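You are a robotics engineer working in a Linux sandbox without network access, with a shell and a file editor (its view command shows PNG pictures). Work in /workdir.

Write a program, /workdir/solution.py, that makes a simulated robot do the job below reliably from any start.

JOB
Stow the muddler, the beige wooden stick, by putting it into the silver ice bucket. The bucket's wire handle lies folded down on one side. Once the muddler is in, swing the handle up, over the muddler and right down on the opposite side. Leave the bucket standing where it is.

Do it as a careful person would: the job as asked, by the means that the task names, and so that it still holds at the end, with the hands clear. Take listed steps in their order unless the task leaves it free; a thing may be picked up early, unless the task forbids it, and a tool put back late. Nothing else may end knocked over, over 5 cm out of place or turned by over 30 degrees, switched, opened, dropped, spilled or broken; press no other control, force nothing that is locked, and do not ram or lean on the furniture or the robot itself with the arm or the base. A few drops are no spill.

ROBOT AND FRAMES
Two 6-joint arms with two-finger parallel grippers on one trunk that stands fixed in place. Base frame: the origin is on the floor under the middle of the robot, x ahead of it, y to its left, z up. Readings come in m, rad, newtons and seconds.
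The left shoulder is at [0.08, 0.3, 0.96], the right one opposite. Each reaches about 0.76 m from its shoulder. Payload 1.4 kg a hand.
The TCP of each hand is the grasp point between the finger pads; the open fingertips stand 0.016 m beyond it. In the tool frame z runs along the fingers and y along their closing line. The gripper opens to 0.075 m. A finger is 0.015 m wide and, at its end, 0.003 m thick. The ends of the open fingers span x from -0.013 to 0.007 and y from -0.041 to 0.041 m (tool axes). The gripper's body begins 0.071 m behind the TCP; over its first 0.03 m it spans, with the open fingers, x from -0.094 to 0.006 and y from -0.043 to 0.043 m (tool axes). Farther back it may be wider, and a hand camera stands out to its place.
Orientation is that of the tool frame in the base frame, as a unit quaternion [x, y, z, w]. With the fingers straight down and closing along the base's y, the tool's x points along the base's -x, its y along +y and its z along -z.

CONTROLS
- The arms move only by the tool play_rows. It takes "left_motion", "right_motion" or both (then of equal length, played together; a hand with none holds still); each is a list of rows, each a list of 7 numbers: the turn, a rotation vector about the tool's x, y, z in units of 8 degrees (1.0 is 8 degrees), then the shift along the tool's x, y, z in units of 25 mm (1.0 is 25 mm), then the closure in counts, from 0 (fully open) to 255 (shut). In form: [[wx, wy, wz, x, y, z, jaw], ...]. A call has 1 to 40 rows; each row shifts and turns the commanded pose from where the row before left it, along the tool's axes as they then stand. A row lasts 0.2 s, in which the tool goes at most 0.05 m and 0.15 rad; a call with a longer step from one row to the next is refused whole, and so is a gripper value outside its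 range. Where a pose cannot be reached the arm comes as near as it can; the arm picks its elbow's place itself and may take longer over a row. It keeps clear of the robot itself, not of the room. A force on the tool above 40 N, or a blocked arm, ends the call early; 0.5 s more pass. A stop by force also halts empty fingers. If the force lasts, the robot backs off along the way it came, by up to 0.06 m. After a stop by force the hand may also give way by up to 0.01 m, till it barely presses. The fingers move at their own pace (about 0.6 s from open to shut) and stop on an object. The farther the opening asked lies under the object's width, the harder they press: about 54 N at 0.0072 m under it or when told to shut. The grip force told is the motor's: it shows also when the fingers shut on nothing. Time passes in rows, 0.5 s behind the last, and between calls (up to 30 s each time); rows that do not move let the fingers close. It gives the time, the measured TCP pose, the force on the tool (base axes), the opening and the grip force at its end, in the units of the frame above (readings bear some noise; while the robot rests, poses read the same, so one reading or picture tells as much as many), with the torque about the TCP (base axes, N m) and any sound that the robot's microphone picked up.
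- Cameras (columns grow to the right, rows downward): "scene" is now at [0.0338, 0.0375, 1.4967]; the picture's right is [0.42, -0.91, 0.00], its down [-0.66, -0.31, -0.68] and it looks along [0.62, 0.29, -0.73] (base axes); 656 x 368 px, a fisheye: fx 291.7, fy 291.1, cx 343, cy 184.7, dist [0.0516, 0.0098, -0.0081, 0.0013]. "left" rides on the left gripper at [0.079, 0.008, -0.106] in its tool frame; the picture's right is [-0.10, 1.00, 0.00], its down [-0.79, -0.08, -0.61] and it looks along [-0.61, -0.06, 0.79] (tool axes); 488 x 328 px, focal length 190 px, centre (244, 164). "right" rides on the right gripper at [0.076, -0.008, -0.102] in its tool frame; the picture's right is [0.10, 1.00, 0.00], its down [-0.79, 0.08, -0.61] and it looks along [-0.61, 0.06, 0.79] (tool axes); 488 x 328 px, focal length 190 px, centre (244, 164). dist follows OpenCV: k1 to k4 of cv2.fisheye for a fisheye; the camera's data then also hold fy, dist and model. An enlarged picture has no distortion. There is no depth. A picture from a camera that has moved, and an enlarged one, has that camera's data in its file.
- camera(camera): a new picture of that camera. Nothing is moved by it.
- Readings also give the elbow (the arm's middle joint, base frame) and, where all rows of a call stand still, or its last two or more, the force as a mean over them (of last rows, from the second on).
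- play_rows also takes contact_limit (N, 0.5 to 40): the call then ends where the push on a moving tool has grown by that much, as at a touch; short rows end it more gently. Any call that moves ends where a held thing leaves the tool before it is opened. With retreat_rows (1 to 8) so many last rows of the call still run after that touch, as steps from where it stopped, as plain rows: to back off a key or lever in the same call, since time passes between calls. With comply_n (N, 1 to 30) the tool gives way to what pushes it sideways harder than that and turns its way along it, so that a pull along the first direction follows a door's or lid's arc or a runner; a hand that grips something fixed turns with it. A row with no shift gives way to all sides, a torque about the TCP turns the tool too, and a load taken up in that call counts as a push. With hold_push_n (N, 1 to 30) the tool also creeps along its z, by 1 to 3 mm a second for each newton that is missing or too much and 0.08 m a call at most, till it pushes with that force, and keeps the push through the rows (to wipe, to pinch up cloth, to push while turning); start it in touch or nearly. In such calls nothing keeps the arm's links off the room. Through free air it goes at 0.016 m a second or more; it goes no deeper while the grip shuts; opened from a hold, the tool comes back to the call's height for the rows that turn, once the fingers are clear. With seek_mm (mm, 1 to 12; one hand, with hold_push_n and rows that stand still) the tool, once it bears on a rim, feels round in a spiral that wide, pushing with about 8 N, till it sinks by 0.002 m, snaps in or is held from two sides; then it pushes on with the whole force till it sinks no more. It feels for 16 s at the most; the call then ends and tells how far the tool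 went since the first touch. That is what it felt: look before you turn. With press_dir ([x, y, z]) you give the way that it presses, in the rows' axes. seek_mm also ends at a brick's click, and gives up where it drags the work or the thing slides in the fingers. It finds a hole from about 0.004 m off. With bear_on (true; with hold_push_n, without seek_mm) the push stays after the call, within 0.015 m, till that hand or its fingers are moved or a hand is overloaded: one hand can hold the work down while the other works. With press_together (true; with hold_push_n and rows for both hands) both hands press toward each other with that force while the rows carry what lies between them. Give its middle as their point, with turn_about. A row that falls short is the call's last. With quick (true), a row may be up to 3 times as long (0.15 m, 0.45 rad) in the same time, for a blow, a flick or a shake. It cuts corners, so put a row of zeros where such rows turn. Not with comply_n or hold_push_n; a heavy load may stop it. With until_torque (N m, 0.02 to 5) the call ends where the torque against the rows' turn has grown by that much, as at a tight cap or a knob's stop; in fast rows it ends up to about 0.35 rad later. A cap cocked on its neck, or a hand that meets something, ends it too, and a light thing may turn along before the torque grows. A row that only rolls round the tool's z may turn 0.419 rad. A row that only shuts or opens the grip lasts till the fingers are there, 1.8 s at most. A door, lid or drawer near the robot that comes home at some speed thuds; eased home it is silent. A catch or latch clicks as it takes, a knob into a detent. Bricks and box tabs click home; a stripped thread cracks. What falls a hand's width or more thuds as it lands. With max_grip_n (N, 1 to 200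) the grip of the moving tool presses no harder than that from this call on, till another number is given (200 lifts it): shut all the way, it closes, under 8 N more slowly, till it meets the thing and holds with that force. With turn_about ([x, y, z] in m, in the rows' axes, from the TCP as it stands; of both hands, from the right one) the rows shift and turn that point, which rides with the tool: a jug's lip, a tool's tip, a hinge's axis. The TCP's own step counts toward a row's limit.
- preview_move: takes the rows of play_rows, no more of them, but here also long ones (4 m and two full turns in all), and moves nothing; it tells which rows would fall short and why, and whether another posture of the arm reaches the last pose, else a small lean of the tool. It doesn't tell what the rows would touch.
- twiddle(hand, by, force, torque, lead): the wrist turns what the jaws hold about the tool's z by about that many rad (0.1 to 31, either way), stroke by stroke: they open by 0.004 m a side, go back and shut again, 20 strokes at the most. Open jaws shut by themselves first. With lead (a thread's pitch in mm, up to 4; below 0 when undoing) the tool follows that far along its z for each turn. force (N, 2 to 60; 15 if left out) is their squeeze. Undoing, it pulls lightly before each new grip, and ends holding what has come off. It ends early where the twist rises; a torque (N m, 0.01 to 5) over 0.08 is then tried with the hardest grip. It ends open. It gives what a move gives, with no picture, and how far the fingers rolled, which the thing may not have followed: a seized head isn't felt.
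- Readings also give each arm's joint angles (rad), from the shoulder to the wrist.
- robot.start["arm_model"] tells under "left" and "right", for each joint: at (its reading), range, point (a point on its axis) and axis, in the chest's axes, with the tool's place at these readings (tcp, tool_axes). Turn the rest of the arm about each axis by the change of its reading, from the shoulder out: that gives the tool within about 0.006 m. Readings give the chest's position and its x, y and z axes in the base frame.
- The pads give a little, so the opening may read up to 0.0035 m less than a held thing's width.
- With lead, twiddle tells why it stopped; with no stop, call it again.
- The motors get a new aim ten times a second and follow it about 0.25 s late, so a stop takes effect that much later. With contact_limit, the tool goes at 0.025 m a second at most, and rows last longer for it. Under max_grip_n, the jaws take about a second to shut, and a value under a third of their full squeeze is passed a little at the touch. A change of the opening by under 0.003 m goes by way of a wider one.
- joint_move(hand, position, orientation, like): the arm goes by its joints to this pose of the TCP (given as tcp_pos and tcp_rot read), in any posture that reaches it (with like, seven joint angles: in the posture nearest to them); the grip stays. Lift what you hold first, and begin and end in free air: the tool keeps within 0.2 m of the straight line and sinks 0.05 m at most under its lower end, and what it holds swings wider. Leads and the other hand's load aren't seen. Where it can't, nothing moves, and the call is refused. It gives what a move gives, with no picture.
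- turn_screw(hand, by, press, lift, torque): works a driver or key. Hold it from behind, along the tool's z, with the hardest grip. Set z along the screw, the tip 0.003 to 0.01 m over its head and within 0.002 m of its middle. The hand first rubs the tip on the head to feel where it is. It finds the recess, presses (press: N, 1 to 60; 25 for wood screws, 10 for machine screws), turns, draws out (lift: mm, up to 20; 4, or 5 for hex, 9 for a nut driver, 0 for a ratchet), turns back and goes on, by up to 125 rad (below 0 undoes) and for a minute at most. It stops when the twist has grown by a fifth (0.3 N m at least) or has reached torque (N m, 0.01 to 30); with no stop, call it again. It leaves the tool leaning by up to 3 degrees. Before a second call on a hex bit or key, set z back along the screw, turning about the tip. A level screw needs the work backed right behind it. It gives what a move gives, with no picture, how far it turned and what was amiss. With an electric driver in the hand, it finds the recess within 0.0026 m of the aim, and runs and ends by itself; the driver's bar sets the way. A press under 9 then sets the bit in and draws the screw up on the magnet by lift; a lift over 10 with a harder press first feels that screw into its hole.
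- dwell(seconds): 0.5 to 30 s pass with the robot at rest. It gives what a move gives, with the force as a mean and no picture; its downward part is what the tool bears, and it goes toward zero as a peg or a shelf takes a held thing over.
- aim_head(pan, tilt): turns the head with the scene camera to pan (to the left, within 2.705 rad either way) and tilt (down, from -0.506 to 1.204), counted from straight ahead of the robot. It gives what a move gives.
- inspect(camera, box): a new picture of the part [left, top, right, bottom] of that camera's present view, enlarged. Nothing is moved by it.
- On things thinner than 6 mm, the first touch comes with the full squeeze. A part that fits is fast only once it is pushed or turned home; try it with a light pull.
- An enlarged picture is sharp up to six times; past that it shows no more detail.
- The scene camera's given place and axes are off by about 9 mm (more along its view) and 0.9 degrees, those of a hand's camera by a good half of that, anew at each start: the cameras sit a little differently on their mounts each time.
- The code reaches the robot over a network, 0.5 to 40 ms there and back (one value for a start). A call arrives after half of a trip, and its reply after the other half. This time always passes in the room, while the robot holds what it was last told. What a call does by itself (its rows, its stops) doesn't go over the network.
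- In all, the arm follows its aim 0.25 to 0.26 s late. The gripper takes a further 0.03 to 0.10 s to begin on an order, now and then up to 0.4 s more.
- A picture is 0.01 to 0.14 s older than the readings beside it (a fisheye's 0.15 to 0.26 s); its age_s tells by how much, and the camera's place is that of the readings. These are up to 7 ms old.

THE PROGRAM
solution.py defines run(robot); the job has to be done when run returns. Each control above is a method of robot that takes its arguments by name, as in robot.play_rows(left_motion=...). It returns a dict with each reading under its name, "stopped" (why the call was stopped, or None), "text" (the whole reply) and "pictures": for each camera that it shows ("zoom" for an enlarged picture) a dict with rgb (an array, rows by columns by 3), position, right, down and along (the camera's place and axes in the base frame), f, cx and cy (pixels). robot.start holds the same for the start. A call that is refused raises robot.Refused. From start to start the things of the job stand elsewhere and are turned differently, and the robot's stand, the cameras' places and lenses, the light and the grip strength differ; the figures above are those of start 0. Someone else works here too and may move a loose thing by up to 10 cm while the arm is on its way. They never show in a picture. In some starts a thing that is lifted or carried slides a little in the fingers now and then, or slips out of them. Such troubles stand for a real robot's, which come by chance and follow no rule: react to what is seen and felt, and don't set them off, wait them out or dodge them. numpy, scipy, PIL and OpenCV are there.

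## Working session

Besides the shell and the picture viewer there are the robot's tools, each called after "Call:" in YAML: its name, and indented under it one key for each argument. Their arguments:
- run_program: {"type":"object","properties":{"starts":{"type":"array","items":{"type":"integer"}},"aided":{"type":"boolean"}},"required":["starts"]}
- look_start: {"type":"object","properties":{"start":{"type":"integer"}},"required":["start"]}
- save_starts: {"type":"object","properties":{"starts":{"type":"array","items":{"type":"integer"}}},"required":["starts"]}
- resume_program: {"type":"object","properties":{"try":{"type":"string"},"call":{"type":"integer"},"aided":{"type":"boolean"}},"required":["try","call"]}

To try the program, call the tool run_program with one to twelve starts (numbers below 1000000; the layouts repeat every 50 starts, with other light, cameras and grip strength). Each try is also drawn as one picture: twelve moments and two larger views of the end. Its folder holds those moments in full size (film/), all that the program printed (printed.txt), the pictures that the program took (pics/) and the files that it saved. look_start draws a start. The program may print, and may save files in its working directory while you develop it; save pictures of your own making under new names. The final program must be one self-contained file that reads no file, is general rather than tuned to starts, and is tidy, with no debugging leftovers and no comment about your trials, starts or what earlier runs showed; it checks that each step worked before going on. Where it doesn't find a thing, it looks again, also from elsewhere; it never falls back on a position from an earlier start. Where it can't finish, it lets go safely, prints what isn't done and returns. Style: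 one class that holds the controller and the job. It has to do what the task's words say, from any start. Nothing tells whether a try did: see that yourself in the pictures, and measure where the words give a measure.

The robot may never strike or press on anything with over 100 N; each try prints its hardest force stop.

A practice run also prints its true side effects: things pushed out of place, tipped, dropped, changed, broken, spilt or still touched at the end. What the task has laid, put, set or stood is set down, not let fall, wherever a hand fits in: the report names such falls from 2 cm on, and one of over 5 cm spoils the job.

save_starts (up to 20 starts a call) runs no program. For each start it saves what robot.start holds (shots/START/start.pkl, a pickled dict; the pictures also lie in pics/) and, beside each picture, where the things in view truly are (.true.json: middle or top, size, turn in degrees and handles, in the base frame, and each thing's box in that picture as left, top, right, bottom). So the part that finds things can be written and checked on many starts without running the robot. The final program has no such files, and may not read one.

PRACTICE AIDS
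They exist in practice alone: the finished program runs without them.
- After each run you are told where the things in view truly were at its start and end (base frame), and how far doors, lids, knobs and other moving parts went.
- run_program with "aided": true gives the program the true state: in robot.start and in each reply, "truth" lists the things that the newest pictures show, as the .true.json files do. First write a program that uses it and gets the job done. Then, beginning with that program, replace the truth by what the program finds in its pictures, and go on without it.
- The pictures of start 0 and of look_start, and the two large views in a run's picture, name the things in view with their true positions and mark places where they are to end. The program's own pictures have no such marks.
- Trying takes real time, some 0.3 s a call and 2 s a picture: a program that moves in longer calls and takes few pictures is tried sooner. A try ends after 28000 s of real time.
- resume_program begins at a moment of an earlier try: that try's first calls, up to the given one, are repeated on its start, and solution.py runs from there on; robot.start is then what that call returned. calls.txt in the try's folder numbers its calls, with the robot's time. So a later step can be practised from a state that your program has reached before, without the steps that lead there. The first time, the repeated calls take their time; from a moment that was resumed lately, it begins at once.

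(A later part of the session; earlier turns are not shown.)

```bash
cd /workdir; ls -R runs/003_start0 | head -40; cat runs/003_start0/calls.txt; grep -v "^\[{" runs/003_start0/printed.txt | cut -c1-600 | head -90
```

```text
runs/003_start0:
calls.txt
film
film.png
pics
printed.txt
solution.py

runs/003_start0/film:
00_0s.png
01_0s.png
02_0s.png
03_1s.png
04_1s.png
05_1s.png
06_1s.png
07_1s.png
08_1s.png
09_3s.png
10_3s.png
11_3s.png

runs/003_start0/pics:
000_left.json
000_left.png
000_right.json
000_right.png
000_scene.json
000_scene.png
002_scene.json
002_scene.png
003_zoom.json
003_zoom.png
004_zoom.json
004_zoom.png
005_zoom.json
005_zoom.png
1 1.4 s aim_head
2 1.4 s camera
3 1.4 s inspect
4 1.5 s inspect
5 1.5 s inspect
6 3.2 s play_rows
7 3.2 s preview_move
t: 1.4
left_tcp_pos: [0.3934, 0.302, 0.8912]
left_tcp_rot: [0.0, 1.0, -0.001, -0.008]
left_force: [0.7, -1.1, 0.4]
left_torque: [0.04, 0.03, 0.0]
left_finger_gap: 0.075
left_gripper_force: 0.1
left_joint angles: [-0.007, 0.463, 0.0, 1.613, 1.084, 1.569, -0.005]
left_elbow: [0.198, 0.3002, 1.1934]
right_tcp_pos: [0.397, -0.2973, 0.8841]
right_tcp_rot: [-0.005, 1.0, 0.003, 0.0]
right_force: [0.3, 0.6, 0.1]
right_torque: [-0.03, 0.03, -0.01]
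right_finger_gap: 0.075
right_gripper_force: 0.0
right_joint angles: [0.005, 0.468, 0.0, 1.63, 1.044, 1.566, -0.005]
right_elbow: [0.1996, -0.2993, 1.1944]
chest position: [0.0001, 0.0, 0.96]
chest axes: [[1.0, 0.0, 0.0], [0.0, 1.0, 0.0], [0.0, 0.0, 1.0]]
head pan, tilt: [-0.002, 0.85] dict_keys([])
5.17 times; it has an f, cx and cy of its own
{'position': array([ 4.0600e-02, -2.0000e-04,  1.4943e+00]), 'right': array([-0.0016, -1.    ,  0.    ]), 'down': array([-0.7513,  0.0012, -0.66  ]), 'along': array([ 0.66  , -0.001 , -0.7513]), 'f': 1509.1, 'cx': 591.5, 'cy': 376.7, 'age_s': 0.172, 'rgb': (656, 656, 3)}
6.12 times; it has an f, cx and cy of its own
{'position': array([ 4.0600e-02, -2.0000e-04,  1.4943e+00]), 'right': array([-0.0016, -1.    ,  0.    ]), 'down': array([-0.7513,  0.0012, -0.66  ]), 'along': array([ 0.66  , -0.0011, -0.7513]), 'f': 1786.2, 'cx': -91.9, 'cy': 220.5, 'age_s': 0.189, 'rgb': (656, 656, 3)}
8.39 times; it has an f, cx and cy of its own
{'position': array([ 4.0600e-02, -2.0000e-04,  1.4943e+00]), 'right': array([-0.0016, -1.    ,  0.    ]), 'down': array([-0.7513,  0.0012, -0.66  ]), 'along': array([ 0.66  , -0.0011, -0.7513]), 'f': 2447.2, 'cx': 565.6, 'cy': 367.7, 'age_s': 0.172, 'rgb': (656, 656, 3)}
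t: 3.2
left_tcp_pos: [0.3953, 0.3016, 1.0027]
left_tcp_rot: [0.001, 1.0, -0.001, -0.009]
left_force: [-5.4, -0.2, -3.5]
left_torque: [-0.02, -0.04, 0.02]
left_finger_gap: 0.075
left_gripper_force: 0.2
left_joint angles: [-0.005, 0.454, 0.0, 1.18, 1.527, 1.569, -0.005]
left_elbow: [0.1962, 0.3041, 1.1978]
left hand out of reach, approached as far as the arm can: row 5 (row 5: joint 4 at its end (1 is at the shoulder); short by 0.01 m and 0.0 rad)
right_tcp_pos: [0.397, -0.2973, 0.8841]
right_tcp_rot: [-0.005, 1.0, 0.003, 0.0]
right_force: [0.2, -0.8, 0.3]
right_torque: [-0.01, 0.0, -0.01]
right_finger_gap: 0.075
right_gripper_force: 0.1
right_joint angles: [0.005, 0.468, 0.0, 1.63, 1.044, 1.566, -0.005]
right_elbow: [0.1996, -0.2993, 1.1944]
left joints allow a turn about the tool's z of: [2.094, -2.094]
chest position: [0.0001, 0.0, 0.96]
chest axes: [[1.0, 0.0, 0.0], [0.0, 1.0, 0.0], [0.0, 0.0, 1.0]]
head pan, tilt: [-0.002, 0.85] dict_keys([])
{'stopped': None, 'text': 'left hand would fall short: row 1 (row 1: joint 4 at its end (1 is at the shoulder); short by 0.495 m and 0.0 rad; no clear posture reaches the last pose from here)', 'left hand would fall short': 'row 1 (row 1: joint 4 at its end (1 is at the shoulder); short by 0.495 m and 0.0 rad; no clear posture reaches the last pose from here)', 'truth': [{'name': 'muddler', 'centre': [0.555, -0.191, 0.834], 'size': [0.205, 0.028, 0.028], 'yaw': 97.0, 'tilt': 0, 'foot_top_z': [0.82, 0.848], 'handles': [[0.56, -0.232, 0.832]]}, {'name': 'ice bucket', 'centre': [0.579, 0.13, 0.91
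```

View /workdir/runs/003_start0/pics/003_zoom.png

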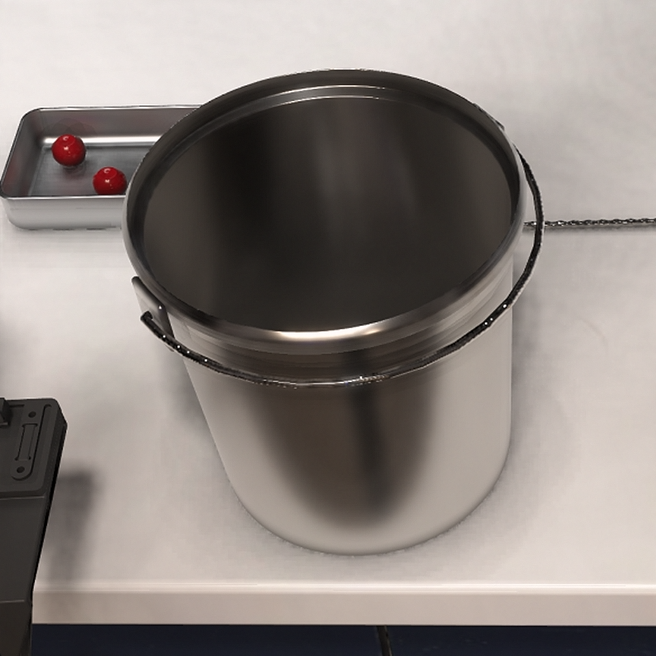

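View /workdir/runs/003_start0/pics/004_zoom.png

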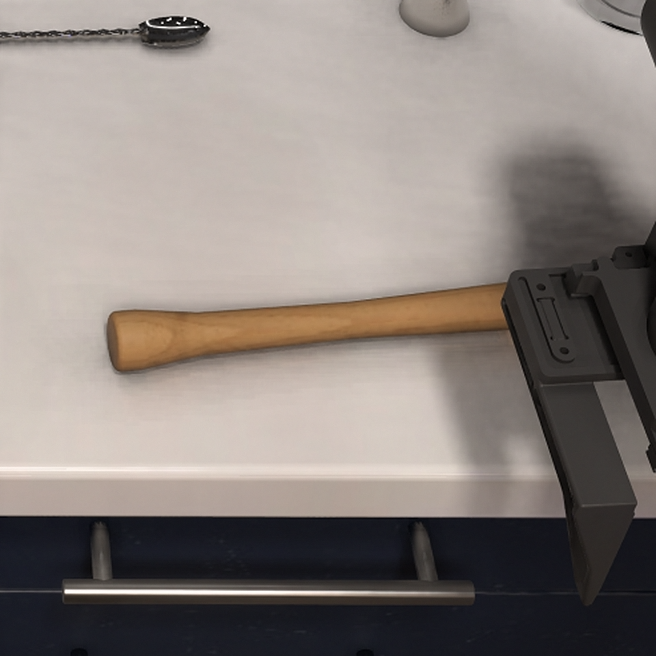

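View /workdir/runs/003_start0/film.png

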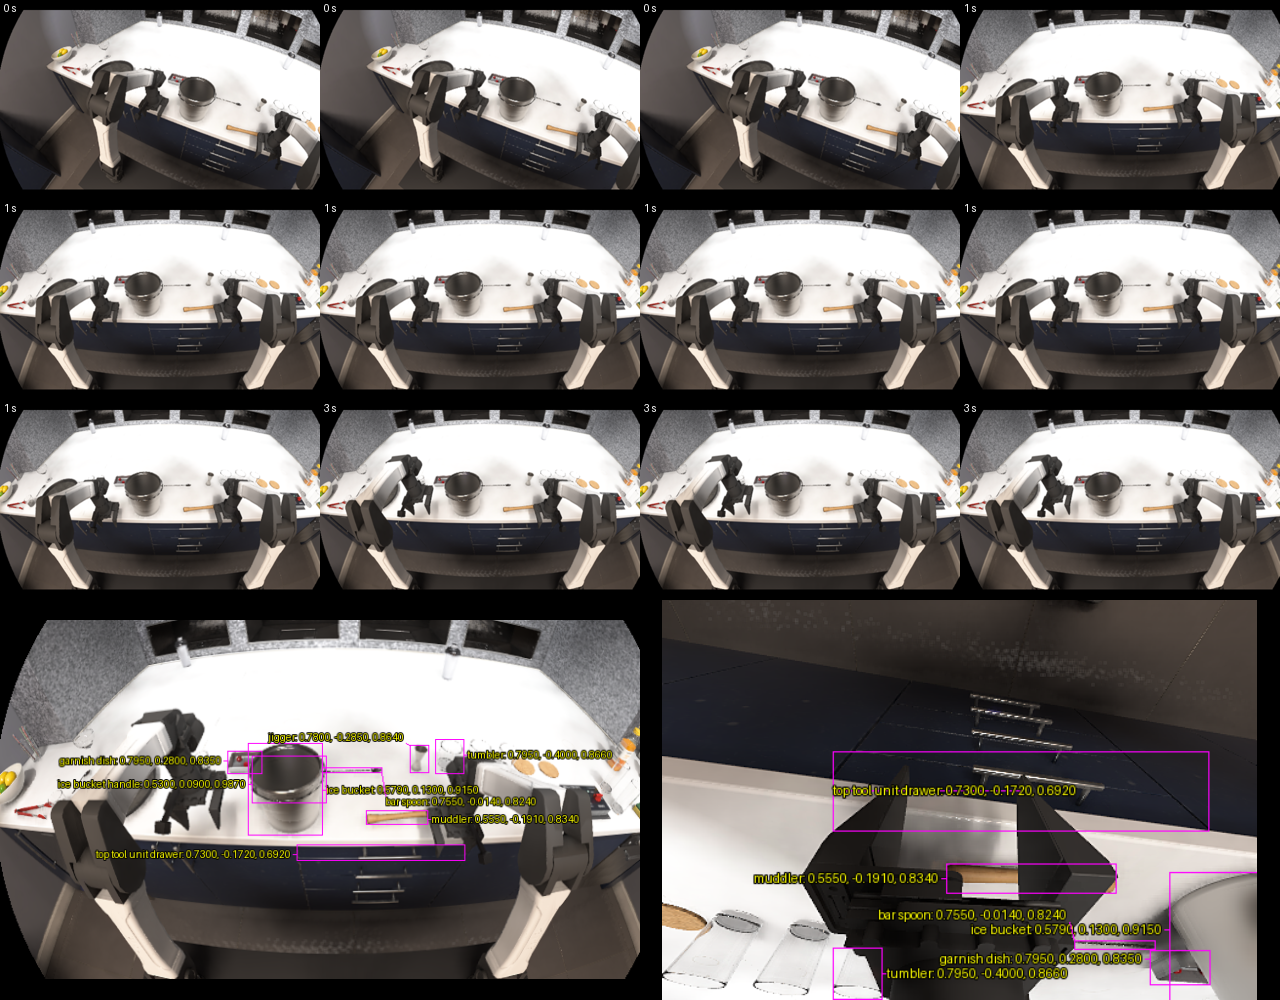

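```bash
cd /workdir; python3 -c "
import pickle,json,numpy as np
for s in range(0,40,3):
    d=pickle.load(open(f'shots/{s}/start.pkl','rb'))
    T={}
    for c in ['left','right','scene']:
        for t in json.load(open(f'shots/{s}/pics/000_{c}.true.json'))['things']: T[t['name']]=t
    p=d['pictures']
    print(s,d['chest position'],d['left_tcp_pos'],d['right_tcp_pos'],d['right_tcp_rot'],p['left']['f'],p['right']['f'],p['scene']['f'],p['scene']['cx'],[ (n[:6],T[n]['centre'][:2],T[n].get('yaw')) for n in ('jigger','bar spoon','garnish dish') if n in T], T.get('top tool unit drawer',{}).get('handles'))
    for h in ('left','right'):
        m=d['arm_model'][h]; P=np.array(m['point']);A=np.array(m['axis']);R=np.array(m['tool_axes']);t=np.array(m['tcp'])
        # wrist centre
        M=np.c_[A[5],-A[6]]; s_=np.linalg.lstsq(M,P[6]-P[5],rcond=None)[0]; W=P[5]+s_[0]*A[5]
        from scipy.spatial.transform import Rotation as Ro
        Rt=Ro.from_quat(d[h+'_tcp_rot']).as_matrix()
        print('   ',h,np.round([np.linalg.norm(P[3]-P[1]),np.linalg.norm(P[4]-P[3]),np.linalg.norm(W-P[4])],4),np.round(R@(t-W),4),np.round(R@(W-P[4]),4),'cam',np.round(Rt.T@(p[h]['position']-d[h+'_tcp_pos']),4),np.round(Rt.T@p[h]['along'],3),np.round(Rt.T@p[h]['right'],3))
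"

```

```text
0 [0.0001, 0.0, 0.96] [0.3934, 0.3018, 0.8912] [0.397, -0.2975, 0.8841] [-0.005, 1.0, 0.003, 0.0] 189.7 189.7 291.7 343.0 [('jigger', [0.78, -0.285], -90.0), ('bar sp', [0.755, -0.014], -88.0), ('garnis', [0.795, 0.28], -88.0)] [[0.484, -0.172, 0.709]]
    left [0.2639 0.2523 0.074 ] [0.044  0.     0.1663] [0.     0.0001 0.074 ] cam [ 0.0792  0.0089 -0.1059] [-0.61 -0.06  0.79] [-0.098  0.995  0.   ]
    right [0.264  0.2523 0.074 ] [ 0.044  -0.      0.1663] [ 0.     -0.0004  0.074 ] cam [ 0.0771 -0.0071 -0.1028] [-0.609  0.059  0.791] [0.098 0.995 0.001]
3 [-0.0002, -0.0001, 0.96] [0.3967, 0.3004, 0.8851] [0.3934, -0.3025, 0.8845] [-0.001, 1.0, -0.004, -0.007] 189.7 189.7 291.7 343.0 [('jigger', [0.78, -0.285], -90.0), ('bar sp', [0.755, -0.086], -88.0), ('garnis', [0.795, 0.28], -88.0)] [[0.484, -0.172, 0.709]]
    left [0.264  0.2523 0.074 ] [0.044  0.     0.1663] [ 0.     -0.0004  0.074 ] cam [ 0.0783  0.0073 -0.1058] [-0.609 -0.061  0.791] [-0.098  0.995  0.002]
    right [0.264  0.2523 0.074 ] [ 0.044  -0.      0.1662] [0.     0.0006 0.074 ] cam [ 0.0787 -0.0074 -0.1067] [-0.609  0.059  0.791] [0.097 0.995 0.001]
6 [0.0, 0.0001, 0.96] [0.3978, 0.3022, 0.8855] [0.3977, -0.2968, 0.8843] [-0.005, 1.0, 0.004, 0.002] 189.7 189.7 291.7 343.0 [('jigger', [0.78, -0.285], -90.0), ('garnis', [0.795, 0.28], -88.0)] [[0.484, -0.172, 0.709]]
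    left [0.264  0.2522 0.0739] [ 0.0439 -0.      0.1663] [ 0.     -0.0004  0.0739] cam [ 0.0807  0.0073 -0.1058] [-0.608 -0.061  0.791] [-0.097  0.995  0.003]
    right [0.264  0.2523 0.0739] [0.0439 0.     0.1663] [ 0.     -0.0006  0.0739] cam [ 0.0796 -0.0088 -0.1071] [-0.608  0.059  0.791] [0.098 0.995 0.001]
9 [-0.0001, -0.0001, 0.9601] [0.3977, 0.3, 0.8851] [0.3992, -0.2988, 0.8843] [-0.005, 1.0, 0.0, 0.003] 189.7 189.7 291.7 343.0 [('jigger', [0.78, -0.235], -90.0), ('bar sp', [0.755, -0.043], -88.0), ('garnis', [0.795, 0.33], -88.0)] [[0.484, -0.122, 0.709]]
    left [0.264  0.2522 0.074 ] [0.044  0.     0.1663] [-0.     -0.0006  0.074 ] cam [ 0.0785  0.0067 -0.1059] [-0.61  -0.059  0.79 ] [-0.098  0.995 -0.001]
    right [0.264  0.2523 0.074 ] [4.400e-02 1.000e-04 1.664e-01] [ 0.    -0.     0.074] cam [ 0.0789 -0.0074 -0.1067] [-0.611  0.06   0.789] [ 0.097  0.995 -0.   ]
12 [0.0, -0.0, 0.9601] [0.3975, 0.3007, 0.8858] [0.3979, -0.2987, 0.8843] [-0.003, 1.0, 0.003, 0.002] 189.7 189.7 291.7 343.0 [('jigger', [0.78, -0.285], -90.0), ('bar sp', [0.755, -0.096], -88.0), ('garnis', [0.795, 0.28], -88.0)] [[0.484, -0.172, 0.709]]
    left [0.2639 0.2523 0.074 ] [ 0.044  -0.      0.1663] [ 0.     -0.0005  0.074 ] cam [ 0.0791  0.0093 -0.1055] [-0.608 -0.061  0.792] [-0.097  0.995  0.003]
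    right [0.264  0.2522 0.074 ] [0.044  0.     0.1662] [ 0.     -0.0003  0.074 ] cam [ 0.0801 -0.007  -0.107 ] [-0.608  0.058  0.792] [0.098 0.995 0.002]
15 [-0.0001, -0.0, 0.96] [0.3971, 0.3012, 0.8855] [0.3969, -0.3014, 0.8843] [-0.002, 1.0, -0.004, 0.0] 189.7 189.7 291.7 343.0 [('jigger', [0.83, -0.235], -90.0)] None
    left [0.2639 0.2522 0.0739] [0.044  0.     0.1663] [-0.      0.0004  0.0739] cam [ 0.0796  0.0061 -0.1055] [-0.611 -0.059  0.79 ] [-0.097  0.995 -0.   ]
    right [0.264  0.2523 0.074 ] [ 4.400e-02 -1.000e-04  1.663e-01] [0.     0.0005 0.074 ] cam [ 0.0785 -0.0083 -0.1069] [-0.609  0.06   0.791] [ 0.098  0.995 -0.   ]
18 [-0.0001, -0.0, 0.96] [0.3976, 0.3011, 0.8849] [0.3969, -0.2996, 0.8844] [-0.005, 1.0, -0.004, -0.001] 189.7 189.7 291.7 343.0 [('jigger', [0.78, -0.285], -90.0), ('bar sp', [0.755, -0.096], -88.0), ('garnis', [0.795, 0.28], -88.0)] [[0.484, -0.172, 0.709]]
    left [0.264  0.2523 0.074 ] [0.044  0.     0.1663] [-0.     -0.0005  0.074 ] cam [ 0.0788  0.0091 -0.1059] [-0.609 -0.059  0.791] [-0.096  0.995  0.001]
    right [0.264  0.2522 0.074 ] [0.044  0.     0.1663] [-0.      0.0006  0.074 ] cam [ 0.0799 -0.0073 -0.1068] [-0.61   0.062  0.79 ] [ 0.1    0.995 -0.001]
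21 [0.0, 0.0, 0.9599] [0.3064, 0.2994, 0.8844] [0.3962, -0.3016, 0.8841] [-0.001, 1.0, -0.003, -0.001] 189.7 189.7 291.7 343.0 [('jigger', [0.78, -0.185], -90.0)] [[0.484, -0.072, 0.709]]
    left [0.264  0.2523 0.074 ] [4.400e-02 1.000e-04 1.664e-01] [ 0.     -0.0005  0.074 ] cam [ 0.0781  0.0073 -0.1059] [-0.609 -0.058  0.791] [-0.095  0.996 -0.001]
    right [0.264  0.2522 0.074 ] [0.044  0.     0.1663] [-0.0001  0.0004  0.074 ] cam [ 0.0786 -0.0076 -0.1069] [-0.609  0.063  0.791] [ 0.1    0.995 -0.002]
24 [-0.0, 0.0001, 0.96] [0.3974, 0.3001, 0.8848] [0.3973, -0.2985, 0.8833] [-0.003, 1.0, 0.003, 0.002] 189.7 189.7 291.7 343.0 [('jigger', [0.78, -0.285], -90.0), ('garnis', [0.795, 0.28], -88.0)] [[0.484, -0.172, 0.709]]
    left [0.2639 0.2522 0.074 ] [0.044  0.     0.1662] [-0.     -0.0004  0.074 ] cam [ 0.0802  0.0065 -0.1059] [-0.608 -0.06   0.792] [-0.098  0.995  0.   ]
    right [0.2639 0.2523 0.074 ] [0.0441 0.     0.1663] [-0.     -0.0006  0.074 ] cam [ 0.0786 -0.0087 -0.1077] [-0.607  0.06   0.792] [ 0.095  0.995 -0.002]
27 [0.0, 0.0, 0.9601] [0.3972, 0.303, 0.8853] [0.3968, -0.3029, 0.8844] [0.0, 1.0, -0.003, 0.0] 189.7 189.7 291.7 343.0 [('jigger', [0.83, -0.285], -90.0)] [[0.534, -0.172, 0.709]]
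    left [0.264  0.2522 0.074 ] [ 4.400e-02 -1.000e-04  1.663e-01] [-0.     -0.0005  0.074 ] cam [ 0.0782  0.0075 -0.106 ] [-0.609 -0.058  0.791] [-0.096  0.995 -0.002]
    right [0.264  0.2522 0.0741] [4.390e-02 1.000e-04 1.663e-01] [0.     0.0004 0.0741] cam [ 0.0791 -0.0074 -0.1068] [-0.609  0.06   0.791] [0.099 0.995 0.   ]
30 [-0.0, 0.0001, 0.9599] [0.3985, 0.3001, 0.8857] [0.3979, -0.2979, 0.8843] [-0.004, 1.0, 0.004, 0.002] 189.7 189.7 291.7 343.0 [('jigger', [0.83, -0.285], -90.0)] [[0.534, -0.172, 0.709]]
    left [0.264  0.2523 0.074 ] [0.044  0.     0.1663] [ 0.     -0.0005  0.074 ] cam [ 0.0808  0.0078 -0.1056] [-0.61 -0.06  0.79] [-0.099  0.995 -0.001]
    right [0.264  0.2522 0.074 ] [ 0.044  -0.      0.1663] [ 0.     -0.0005  0.074 ] cam [ 0.0798 -0.0083 -0.1069] [-0.609  0.058  0.791] [0.097 0.995 0.002]
33 [-0.0001, -0.0002, 0.96] [0.3998, 0.3003, 0.8855] [0.3968, -0.3001, 0.8841] [-0.003, 1.0, 0.005, 0.0] 189.7 189.7 291.7 343.0 [('jigger', [0.78, -0.235], -90.0), ('garnis', [0.795, 0.33], -88.0)] [[0.484, -0.122, 0.709]]
    left [0.2639 0.2523 0.074 ] [0.044  0.     0.1663] [0.     0.0007 0.074 ] cam [ 0.0786  0.0092 -0.1055] [-0.609 -0.06   0.79 ] [-0.097  0.995  0.001]
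    right [0.264  0.2523 0.074 ] [4.400e-02 1.000e-04 1.663e-01] [ 0.     -0.0009  0.074 ] cam [ 0.08   -0.0069 -0.107 ] [-0.609  0.059  0.791] [ 0.096  0.995 -0.   ]
36 [0.0001, 0.0001, 0.9601] [0.3985, 0.3028, 0.8847] [0.3937, -0.3033, 0.8842] [0.0, 1.0, -0.004, -0.007] 189.7 189.7 291.7 343.0 [('jigger', [0.78, -0.285], -90.0), ('garnis', [0.795, 0.28], -88.0)] [[0.484, -0.172, 0.709]]
    left [0.264  0.2523 0.0739] [ 0.044  -0.      0.1663] [ 0.     -0.0004  0.0739] cam [ 0.0783  0.0082 -0.1061] [-0.608 -0.06   0.791] [-0.099  0.995 -0.   ]
    right [0.264  0.2522 0.074 ] [0.0439 0.     0.1663] [0.     0.0005 0.074 ] cam [ 0.0793 -0.007  -0.1066] [-0.609  0.059  0.791] [0.097 0.995 0.   ]
39 [-0.0001, 0.0001, 0.9599] [0.3969, 0.3016, 0.8851] [0.3972, -0.2986, 0.8846] [-0.004, 1.0, 0.003, 0.001] 189.7 189.7 291.7 343.0 [('jigger', [0.78, -0.285], -90.0), ('garnis', [0.795, 0.28], -88.0)] [[0.484, -0.172, 0.709]]
    left [0.264  0.2522 0.0739] [ 0.044  -0.      0.1664] [ 0.     -0.0005  0.0739] cam [ 0.0785  0.0082 -0.1061] [-0.609 -0.058  0.791] [-0.097  0.995 -0.001]
    right [0.264  0.2523 0.074 ] [ 0.044  -0.      0.1664] [ 0.0001 -0.0004  0.074 ] cam [ 0.0795 -0.0068 -0.1066] [-0.608  0.059  0.792] [0.097 0.995 0.   ]
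```

View /workdir/pics/m2.png

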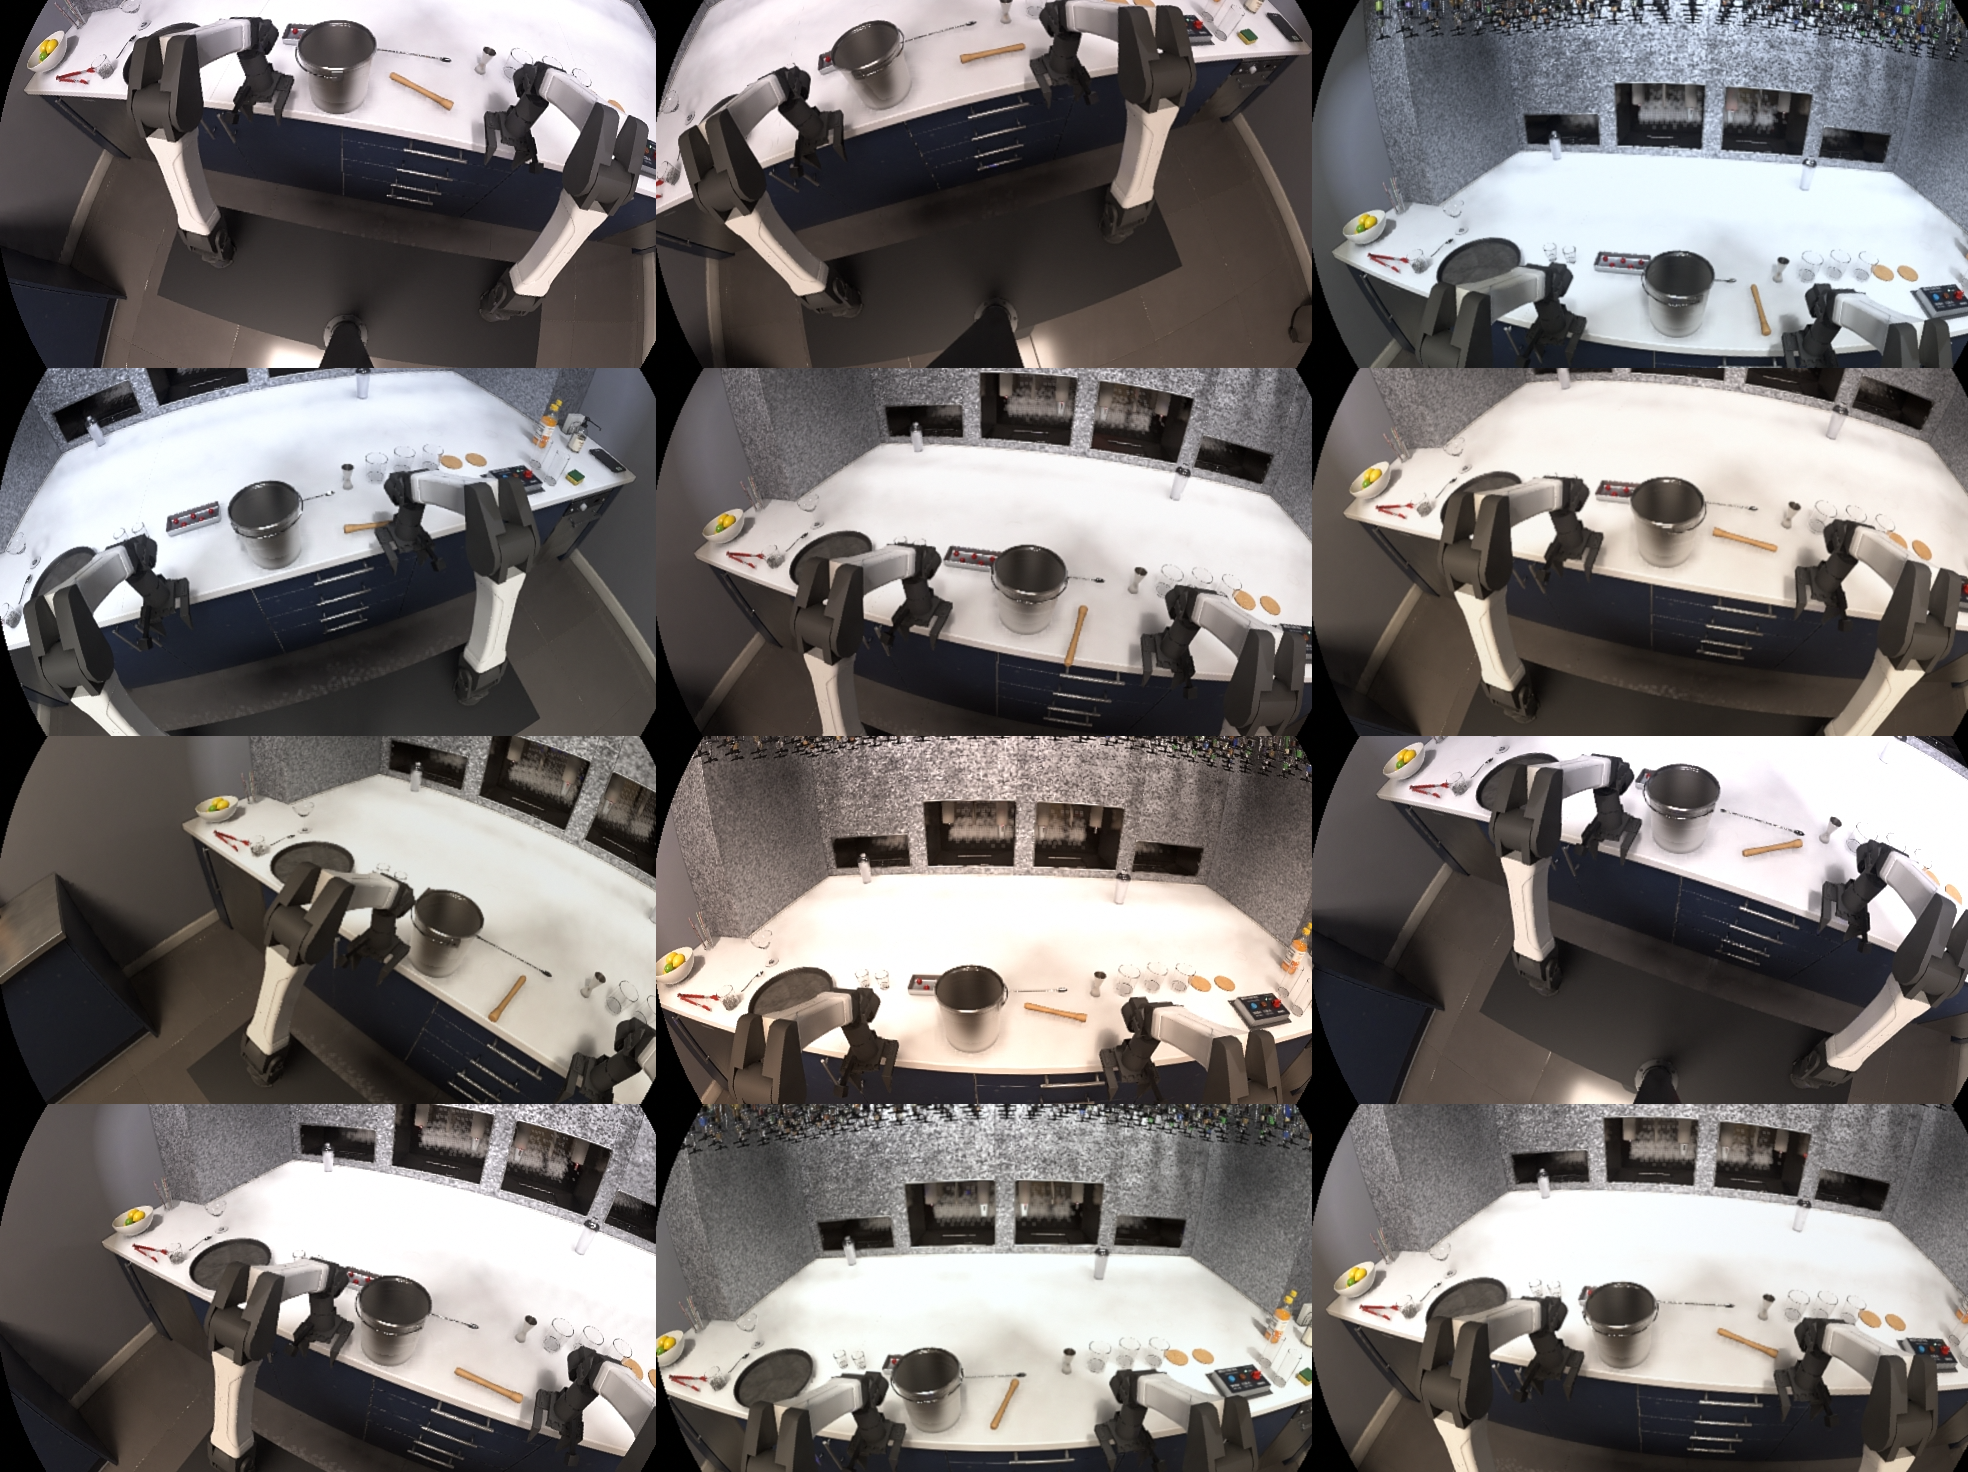

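```bash
cd /workdir; cat > kin.py <<'E'
import numpy as np
from scipy.spatial.transform import Rotation as Rot
L1,L2,L3,L4,OFF=0.264,0.2523,0.074,0.1663,0.044
def unit(v): v=np.asarray(v,float); return v/np.linalg.norm(v,axis=-1,keepdims=True)
class Arm:
    def __init__(s,start,hand):
        m=start['arm_model'][hand]; c=np.array(start['chest position'])
        s.hand=hand; idx=[0,1,3,4,5,6]
        s.at=np.array(m['at'])[idx]; s.rng=np.array(m['range'])[idx]
        s.P=np.array(m['point'])[idx]+c; s.A=unit(np.array(m['axis'])[idx]); s.tcp=np.array(m['tcp'])+c; s.R=np.array(m['tool_axes']).T
    def fk(s,q):
        R=np.eye(3);t=np.zeros(3);pts=[]
        for i in range(6):
            pts.append(R@s.P[i]+t)
            Ri=Rot.from_rotvec(s.A[i]*(q[i]-s.at[i])).as_matrix()
            t=t+R@(s.P[i]-Ri@s.P[i]); R=R@Ri
        return R@s.tcp+t,R@s.R,pts
E
python3 -c "
from kin import *
import pickle
np.set_printoptions(precision=4,suppress=True)
d=pickle.load(open('shots/0/start.pkl','rb'))
for h in ('left','right'):
    a=Arm(d,h)
    for q in ([0,0,0,0,np.pi/2,0],[0.3,0,0,0,np.pi/2,0],[0,0,0,0,np.pi/2+.3,0],[0,0,0,0,np.pi/2,.3],[0,0,np.pi/2,0,np.pi/2,0]):
        p,R,pts=a.fk(q); print(h,q,p,'z',R[:,2],'x',R[:,0]); 
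    print(np.array(pts))
"

```

```text
left [0, 0, 0, 0, 1.5707963267948966, 0] [0.0641 0.3    1.7093] z [0.0001 0.0001 1.    ] x [ 1.     -0.0001 -0.0001]
left [0.3, 0, 0, 0, 1.5707963267948966, 0] [0.0639 0.2988 1.7093] z [0.0001 0.0001 1.    ] x [ 0.9553 -0.2956 -0.0001]
left [0, 0, 0, 0, 1.8707963267948966, 0] [0.0641 0.3492 1.7018] z [0.     0.2956 0.9553] x [ 1.     -0.0001 -0.    ]
left [0, 0, 0, 0, 1.5707963267948966, 0.3] [0.0621 0.287  1.7093] z [0.0001 0.0001 1.    ] x [ 0.9553 -0.2956 -0.    ]
left [0, 0, 1.5707963267948966, 0, 1.5707963267948966, 0] [0.5654 0.3    1.24  ] z [ 1.      0.0001 -0.0001] x [-0.0001 -0.0001 -1.    ]
[[0.0601 0.3    0.9191]
 [0.0801 0.3    0.96  ]
 [0.0801 0.3    1.2239]
 [0.3251 0.3    1.284 ]
 [0.3991 0.3    1.3235]
 [0.4344 0.3    1.284 ]]
right [0, 0, 0, 0, 1.5707963267948966, 0] [ 0.0641 -0.3     1.7093] z [-0.      0.0001  1.    ] x [ 1.      0.0001 -0.    ]
right [0.3, 0, 0, 0, 1.5707963267948966, 0] [ 0.0639 -0.2988  1.7093] z [-0.0001  0.      1.    ] x [ 0.9553  0.2956 -0.    ]
right [0, 0, 0, 0, 1.8707963267948966, 0] [ 0.0641 -0.3492  1.7019] z [-0.     -0.2955  0.9554] x [ 1.      0.0001 -0.    ]
right [0, 0, 0, 0, 1.5707963267948966, 0.3] [ 0.0622 -0.287   1.7093] z [-0.      0.0001  1.    ] x [ 0.9553  0.2956 -0.    ]
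right [0, 0, 1.5707963267948966, 0, 1.5707963267948966, 0] [ 0.5654 -0.3     1.24  ] z [1.     0.0001 0.    ] x [-0.  0. -1.]
[[ 0.0601 -0.3     0.9191]
 [ 0.0801 -0.3     0.96  ]
 [ 0.0801 -0.2999  1.224 ]
 [ 0.3251 -0.3     1.284 ]
 [ 0.3991 -0.3     1.3235]
 [ 0.4344 -0.3     1.284 ]]
```

```bash
cd /workdir; cat > kin.py <<'E'
import numpy as np, cv2
from scipy.spatial.transform import Rotation as Rot
UPPER,FORE,WRIST,HAND,OFFSET,BEND=0.264,0.2523,0.074,0.1663,0.044,np.radians(13.76)
LOW=np.array([-2.5,-1.536,0.035,-1.536,-1.536,-2.059]); HIGH=np.array([2.5,2.059,3.054,1.536,1.536,2.059])
SIDE={'left':1,'right':-1}
UP=np.array([0,0,1.])
def unit(v): v=np.asarray(v,float); return v/np.linalg.norm(v,axis=-1,keepdims=True)
def dot(a,b): return np.sum(a*b,axis=-1)
def ik(hand,p,R):
    """joints (...,6), and reach slack"""
    p=np.asarray(p,float); x,z=R[...,0],R[...,2]
    w=p-HAND*z-OFFSET*x-np.array([0.06,0.3*SIDE[hand],0.96])
    a=np.arctan2(w[...,1],w[...,0])
    o=np.zeros_like(a)
    f=np.stack([np.cos(a),np.sin(a),o],-1); n=np.stack([-np.sin(a),np.cos(a),o],-1)
    b=np.arcsin(np.clip(dot(z,n),-1,1)); pit=np.arctan2(dot(z,f),z[...,2]); pit=np.where(pit<-np.pi/2,pit+2*np.pi,pit)
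    u=dot(w,f)-0.02-WRIST*np.sin(pit); v=w[...,2]-WRIST*np.cos(pit)
    d=np.hypot(u,v)
    e=np.arccos(np.clip((d*d-UPPER**2-FORE**2)/(2*UPPER*FORE),-1,1))
    s=np.arctan2(u,v)-np.arctan2(FORE*np.sin(e),UPPER+FORE*np.cos(e))
    x0=f*np.cos(pit)[...,None]-UP*np.sin(pit)[...,None]
    r=np.arctan2(dot(np.cross(x0,x),z),dot(x0,x))
    return np.stack([a,s,e+BEND,pit-s-e-BEND,b,r],-1),UPPER+FORE-d
def fk(hand,q):
    q=np.asarray(q,float); a,s,e,w,b,r=np.moveaxis(q,-1,0); o=np.zeros_like(a)
    f=np.stack([np.cos(a),np.sin(a),o],-1); n=np.stack([-np.sin(a),np.cos(a),o],-1)
    D=lambda t: f*np.sin(t)[...,None]+UP*np.cos(t)[...,None]
    S=np.array([0.06,0.3*SIDE[hand],0.96])+0.02*f
    E=S+UPPER*D(s); P=E+FORE*D(s+e-BEND); pit=s+e+w; W=P+WRIST*D(pit)
    z=D(pit)*np.cos(b)[...,None]+n*np.sin(b)[...,None]
    x0=D(pit+np.pi/2); x=x0*np.cos(r)[...,None]+np.cross(z,x0)*np.sin(r)[...,None]
    return W+HAND*z+OFFSET*x,np.stack([x,np.cross(z,x),z],-1),np.stack([S,E,P,W],-2)
def myq(hand,j):
    k=-SIDE[hand]
    return np.array([k*j[0],j[1],j[3],j[4],-k*(j[5]-np.pi/2),k*j[6]])
def frame(yaw,pitch,roll):
    """pitch below horizontal, degrees"""
    y,p,r=np.broadcast_arrays(*[np.radians(np.asarray(v,float)) for v in (yaw,pitch,roll)])
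    z=np.stack([np.cos(y)*np.cos(p),np.sin(y)*np.cos(p),-np.sin(p)],-1)
    x0=np.stack([-np.cos(y)*np.sin(p),-np.sin(y)*np.sin(p),-np.cos(p)],-1)
    x=x0*np.cos(r)[...,None]+np.cross(z,x0)*np.sin(r)[...,None]
    return np.stack([x,np.cross(z,x),z],-1)
def margin(hand,p,R):
    q,sl=ik(hand,p,R)
    return np.minimum(np.minimum(q-LOW,HIGH-q).min(-1),sl*10)
def rows_between(poses,jaw):
    rows=[]
    for (p0,R0),(p1,R1) in zip(poses[:-1],poses[1:]):
        rows.append([*(Rot.from_matrix(R0.T@R1).as_rotvec()/np.radians(8)),*(R0.T@(p1-p0)/0.025),jaw])
    return [[float(v) for v in r] for r in rows]
def line(p0,R0,p1,R1,step=0.03,turn=0.12):
    rv=Rot.from_matrix(R0.T@R1).as_rotvec()
    n=max(1,int(np.ceil(max(np.linalg.norm(p1-p0)/step,np.linalg.norm(rv)/turn))))
    return [(p0+(p1-p0)*t,R0@Rot.from_rotvec(rv*t).as_matrix()) for t in np.linspace(0,1,n+1)]
def proj(p,P):
    v=np.array(P)-p['position']; x,y,z=v@p['right'],v@p['down'],v@p['along']
    if 'dist' not in p: return np.stack([p['cx']+p['f']*x/z,p['cy']+p['f']*y/z],-1)
    r=np.hypot(x,y); th=np.arctan2(r,z); k=p['dist']
    td=th*(1+k[0]*th**2+k[1]*th**4+k[2]*th**6+k[3]*th**8)
    return np.stack([p['cx']+p['f']*td*x/r,p['cy']+p['fy']*td*y/r],-1)
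def pose(r,h): return np.array(r[h+'_tcp_pos']),Rot.from_quat(r[h+'_tcp_rot']).as_matrix()
E
python3 -c "
from kin import *
import pickle
np.set_printoptions(precision=4,suppress=True)
for s in (0,21):
  d=pickle.load(open(f'shots/{s}/start.pkl','rb'))
  for h in ('left','right'):
    p,R=pose(d,h); q,sl=ik(h,p,R); print(q,myq(h,d[h+'_joint angles']),fk(h,q)[0],p)
"
cat kin.py > solution.py; cat >> solution.py <<'E'
np.set_printoptions(precision=4,suppress=True,linewidth=200)
def run(robot):
    r=robot.aim_head(pan=-0.2,tilt=0.85)
    h='right'
    def show(tag,r,c=None):
        p,R=pose(r,h)
        print(tag,r['t'],p,r[h+'_force'],r['stopped'],'' if c is None else ('err',p-c[0],np.degrees(Rot.from_matrix(R@c[1].T).as_rotvec())), myq(h,r[h+'_joint angles']), '' if c is None else myq(h,r[h+'_joint angles'])-ik(h,*c)[0])
    show('start',r)
    for i in range(3):
        r=robot.play_rows(right_motion=[[0,0,0,0,0,0,0]]*2); show('zero',r)
    c=pose(r,h)
    for i in range(8):
        r=robot.play_rows(right_motion=[[0,0,0,0,0,-0.08,0]]); c=(c[0]-0.002*c[1][:,2],c[1]); show('up2',r,c)
    def go(p,R,jaw=0):
        nonlocal c,r
        r=robot.play_rows(right_motion=rows_between(line(*c,np.array(p),R),jaw)); c=(np.array(p),R); show('go',r,c)
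        r=robot.dwell(seconds=0.5); show('dwell',r,c)
    def shot():
        p=robot.camera(camera='scene')['pictures']['scene']
        u,v=proj(p,c[0]-0.1*c[1][:,2]); w=85
        robot.inspect(camera='scene',box=[int(u-w),int(v-w),int(u+w),int(v+w)])
    go([0.45,-0.3,1.0],frame(0,60,0))
    go([0.55,-0.2,1.15],frame(20,0,0)); shot()
    go([0.45,0.0,1.17],frame(90,0,0)); shot()
    go([0.45,0.0,1.17],frame(90,0,55)); shot()
    go([0.45,0.0,1.17],frame(90,0,-35)); shot()
    go([0.45,0.0,1.17],frame(90,0,-35),255); shot()
    robot.camera(camera='right')
    go([0.45,0.0,1.17],frame(90,0,-115),200); shot()
    robot.camera(camera='right')
    robot.inspect(camera='right',box=[164,100,324,260])
E
```

```text
[ 0.0056  0.4618  1.6122  1.0837 -0.0019  0.0056] [ 0.005   0.463   1.613   1.084  -0.0018  0.005 ] [0.3934 0.3018 0.8912] [0.3934 0.3018 0.8912]
[ 0.0051  0.4675  1.6298  1.0443  0.006  -0.0049] [ 0.005   0.468   1.63    1.044   0.0048 -0.005 ] [ 0.397  -0.2975  0.8841] [ 0.397  -0.2975  0.8841]
[-0.007   0.1382  2.0657  0.9337  0.006   0.003 ] [-0.007   0.138   2.065   0.934   0.0052  0.003 ] [0.3064 0.2994 0.8844] [0.3064 0.2994 0.8844]
[-0.0014  0.4664  1.6318  1.0453 -0.006  -0.0033] [-0.002   0.468   1.63    1.045  -0.0052 -0.003 ] [ 0.3962 -0.3016  0.8841] [ 0.3962 -0.3016  0.8841]
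```

Call:
run_program:
  starts: [0]
  aided: true

```text
start 0: the program ran to its end; ended at 34 s after 41 calls; force stops 0; side effects: none; picture: runs/004_start0/film.png
truly, at the start (base frame, m): muddler middle [0.555, -0.191, 0.834], turned 97.0 degrees; ice bucket middle [0.579, 0.13, 0.915], turned -50.0 degrees; ice bucket handle middle [0.53, 0.09, 0.987], turned to 93.0 degrees (shut 93.0, open -93.0); jigger middle [0.78, -0.285, 0.864], turned -90.0 degrees; top tool unit drawer middle [0.73, -0.172, 0.692], slid to 0.0 (shut 0.0, open 0.475); garnish dish middle [0.795, 0.28, 0.835], turned -88.0 degrees; tumbler middle [0.795, -0.4, 0.866], turned -90.0 degrees; shot glass middle [0.785, 0.48, 0.85], turned -90.0 degrees; bar spoon middle [0.755, -0.014, 0.824], turned -88.0 degrees
truly, at the end (base frame, m): muddler middle [0.555, -0.191, 0.834], turned 97.0 degrees; ice bucket middle [0.579, 0.13, 0.915], turned -50.0 degrees; ice bucket handle middle [0.53, 0.09, 0.987], turned to 93.0 degrees (shut 93.0, open -93.0); ice cube middle [0.593, 0.17, 0.836], turned 77.0 degrees; garnish dish middle [0.795, 0.28, 0.835], turned -88.0 degrees; shot glass middle [0.785, 0.48, 0.85], turned -90.0 degrees
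truly, parts that move: ice bucket handle turns from 93 (shut) to -93 (open) degrees: 93 at the start, 93 to 93 on the way, 93 at the end; top tool unit drawer slides from 0 (shut) to 475 (open) mm: 0 at the start, 0 to 0 on the way, 0 at the end
.0376, -0.2535, -0.2094])) [ 0.122  -0.04    1.957  -0.351   0.2238 -0.002 ] [-0.0065 -0.0096 -0.003   0.0079  0.0032 -0.002 ]
go 19.1 [ 0.4489 -0.0032  1.1719] [-5.7, -2.7, -3.6] None ('err', array([-0.0011, -0.0032,  0.0019]), array([ 0.2863, -0.5154, -0.7445])) [ 0.325   0.236   1.585  -0.264   1.2338  0.003 ] [-0.0053 -0.0166  0.0203 -0.0174 -0.0067  0.003 ]
dwell 20.1 [ 0.4488 -0.0032  1.172 ] [-3.9, -1.0, -1.4] None ('err', array([-0.0012, -0.0032,  0.002 ]), array([ 0.2292, -0.5729, -0.5729])) [ 0.325   0.236   1.585  -0.264   1.2338  0.003 ] [-0.0053 -0.0166  0.0203 -0.0174 -0.0067  0.003 ]
go 22.4 [0.4474 0.0004 1.1709] [-5.3, -0.2, -0.9] None ('err', array([-0.0026,  0.0004,  0.0009]), array([-0.0042, -0.4863, -0.2562])) [ 0.307   0.377   1.47   -0.274   1.2588  0.951 ] [ 0.0029 -0.0131  0.0137  0.0016 -0.0079 -0.0089]
dwell 23.4 [0.4474 0.0003 1.171 ] [-5.4, -1.0, -1.1] None ('err', array([-0.0026,  0.0003,  0.001 ]), array([-0.0042, -0.4863, -0.2562])) [ 0.307   0.377   1.47   -0.274   1.2588  0.949 ] [ 0.0029 -0.0131  0.0137  0.0016 -0.0079 -0.0109]
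go 26.8 [ 0.4521 -0.0014  1.1658] [5.1, 1.0, 1.8] None ('err', array([ 0.0021, -0.0014, -0.0042]), array([-0.1812,  0.7398,  0.003 ])) [ 0.346   0.171   1.705  -0.295   1.2248 -0.607 ] [-0.0053  0.0089 -0.0013  0.0026  0.0053  0.0039]
dwell 27.9 [ 0.4521 -0.0013  1.1657] [4.4, 0.3, 0.2] None ('err', array([ 0.0021, -0.0013, -0.0043]), array([-0.1812,  0.7398,  0.003 ])) [ 0.346   0.171   1.705  -0.295   1.2248 -0.607 ] [-0.0053  0.0089 -0.0013  0.0026  0.0053  0.0039]
go 29.1 [ 0.452  -0.0013  1.1654] [4.0, 0.6, 0.9] None ('err', array([ 0.002 , -0.0013, -0.0046]), array([-0.1812,  0.7398,  0.003 ])) [ 0.346   0.171   1.707  -0.297   1.2248 -0.607 ] [-0.0053  0.0089  0.0007  0.0006  0.0053  0.0039]
dwell 30.1 [ 0.4519 -0.0012  1.1654] [4.1, 1.1, 0.7] None ('err', array([ 0.0019, -0.0012, -0.0046]), array([-0.1812,  0.7398,  0.003 ])) [ 0.347   0.171   1.707  -0.297   1.2248 -0.607 ] [-0.0043  0.0089  0.0007  0.0006  0.0053  0.0039]
go 33.2 [ 0.4474 -0.0005  1.1765] [-2.1, -0.1, 1.2] None ('err', array([-0.0026, -0.0005,  0.0065]), array([ 0.2022, -0.8132,  0.2108])) [ 0.367   0.134   1.939  -0.51    1.2078 -2.014 ] [ 0.0022 -0.0117 -0.0066  0.0105  0.0018 -0.0069]
dwell 34.2 [ 0.4476 -0.0008  1.1765] [0.0, 0.1, 1.6] None ('err', array([-0.0024, -0.0008,  0.0065]), array([ 0.2022, -0.6552,  0.2108])) [ 0.365   0.133   1.939  -0.51    1.2078 -2.014 ] [ 0.0002 -0.0127 -0.0066  0.0105  0.0018 -0.0069]
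```

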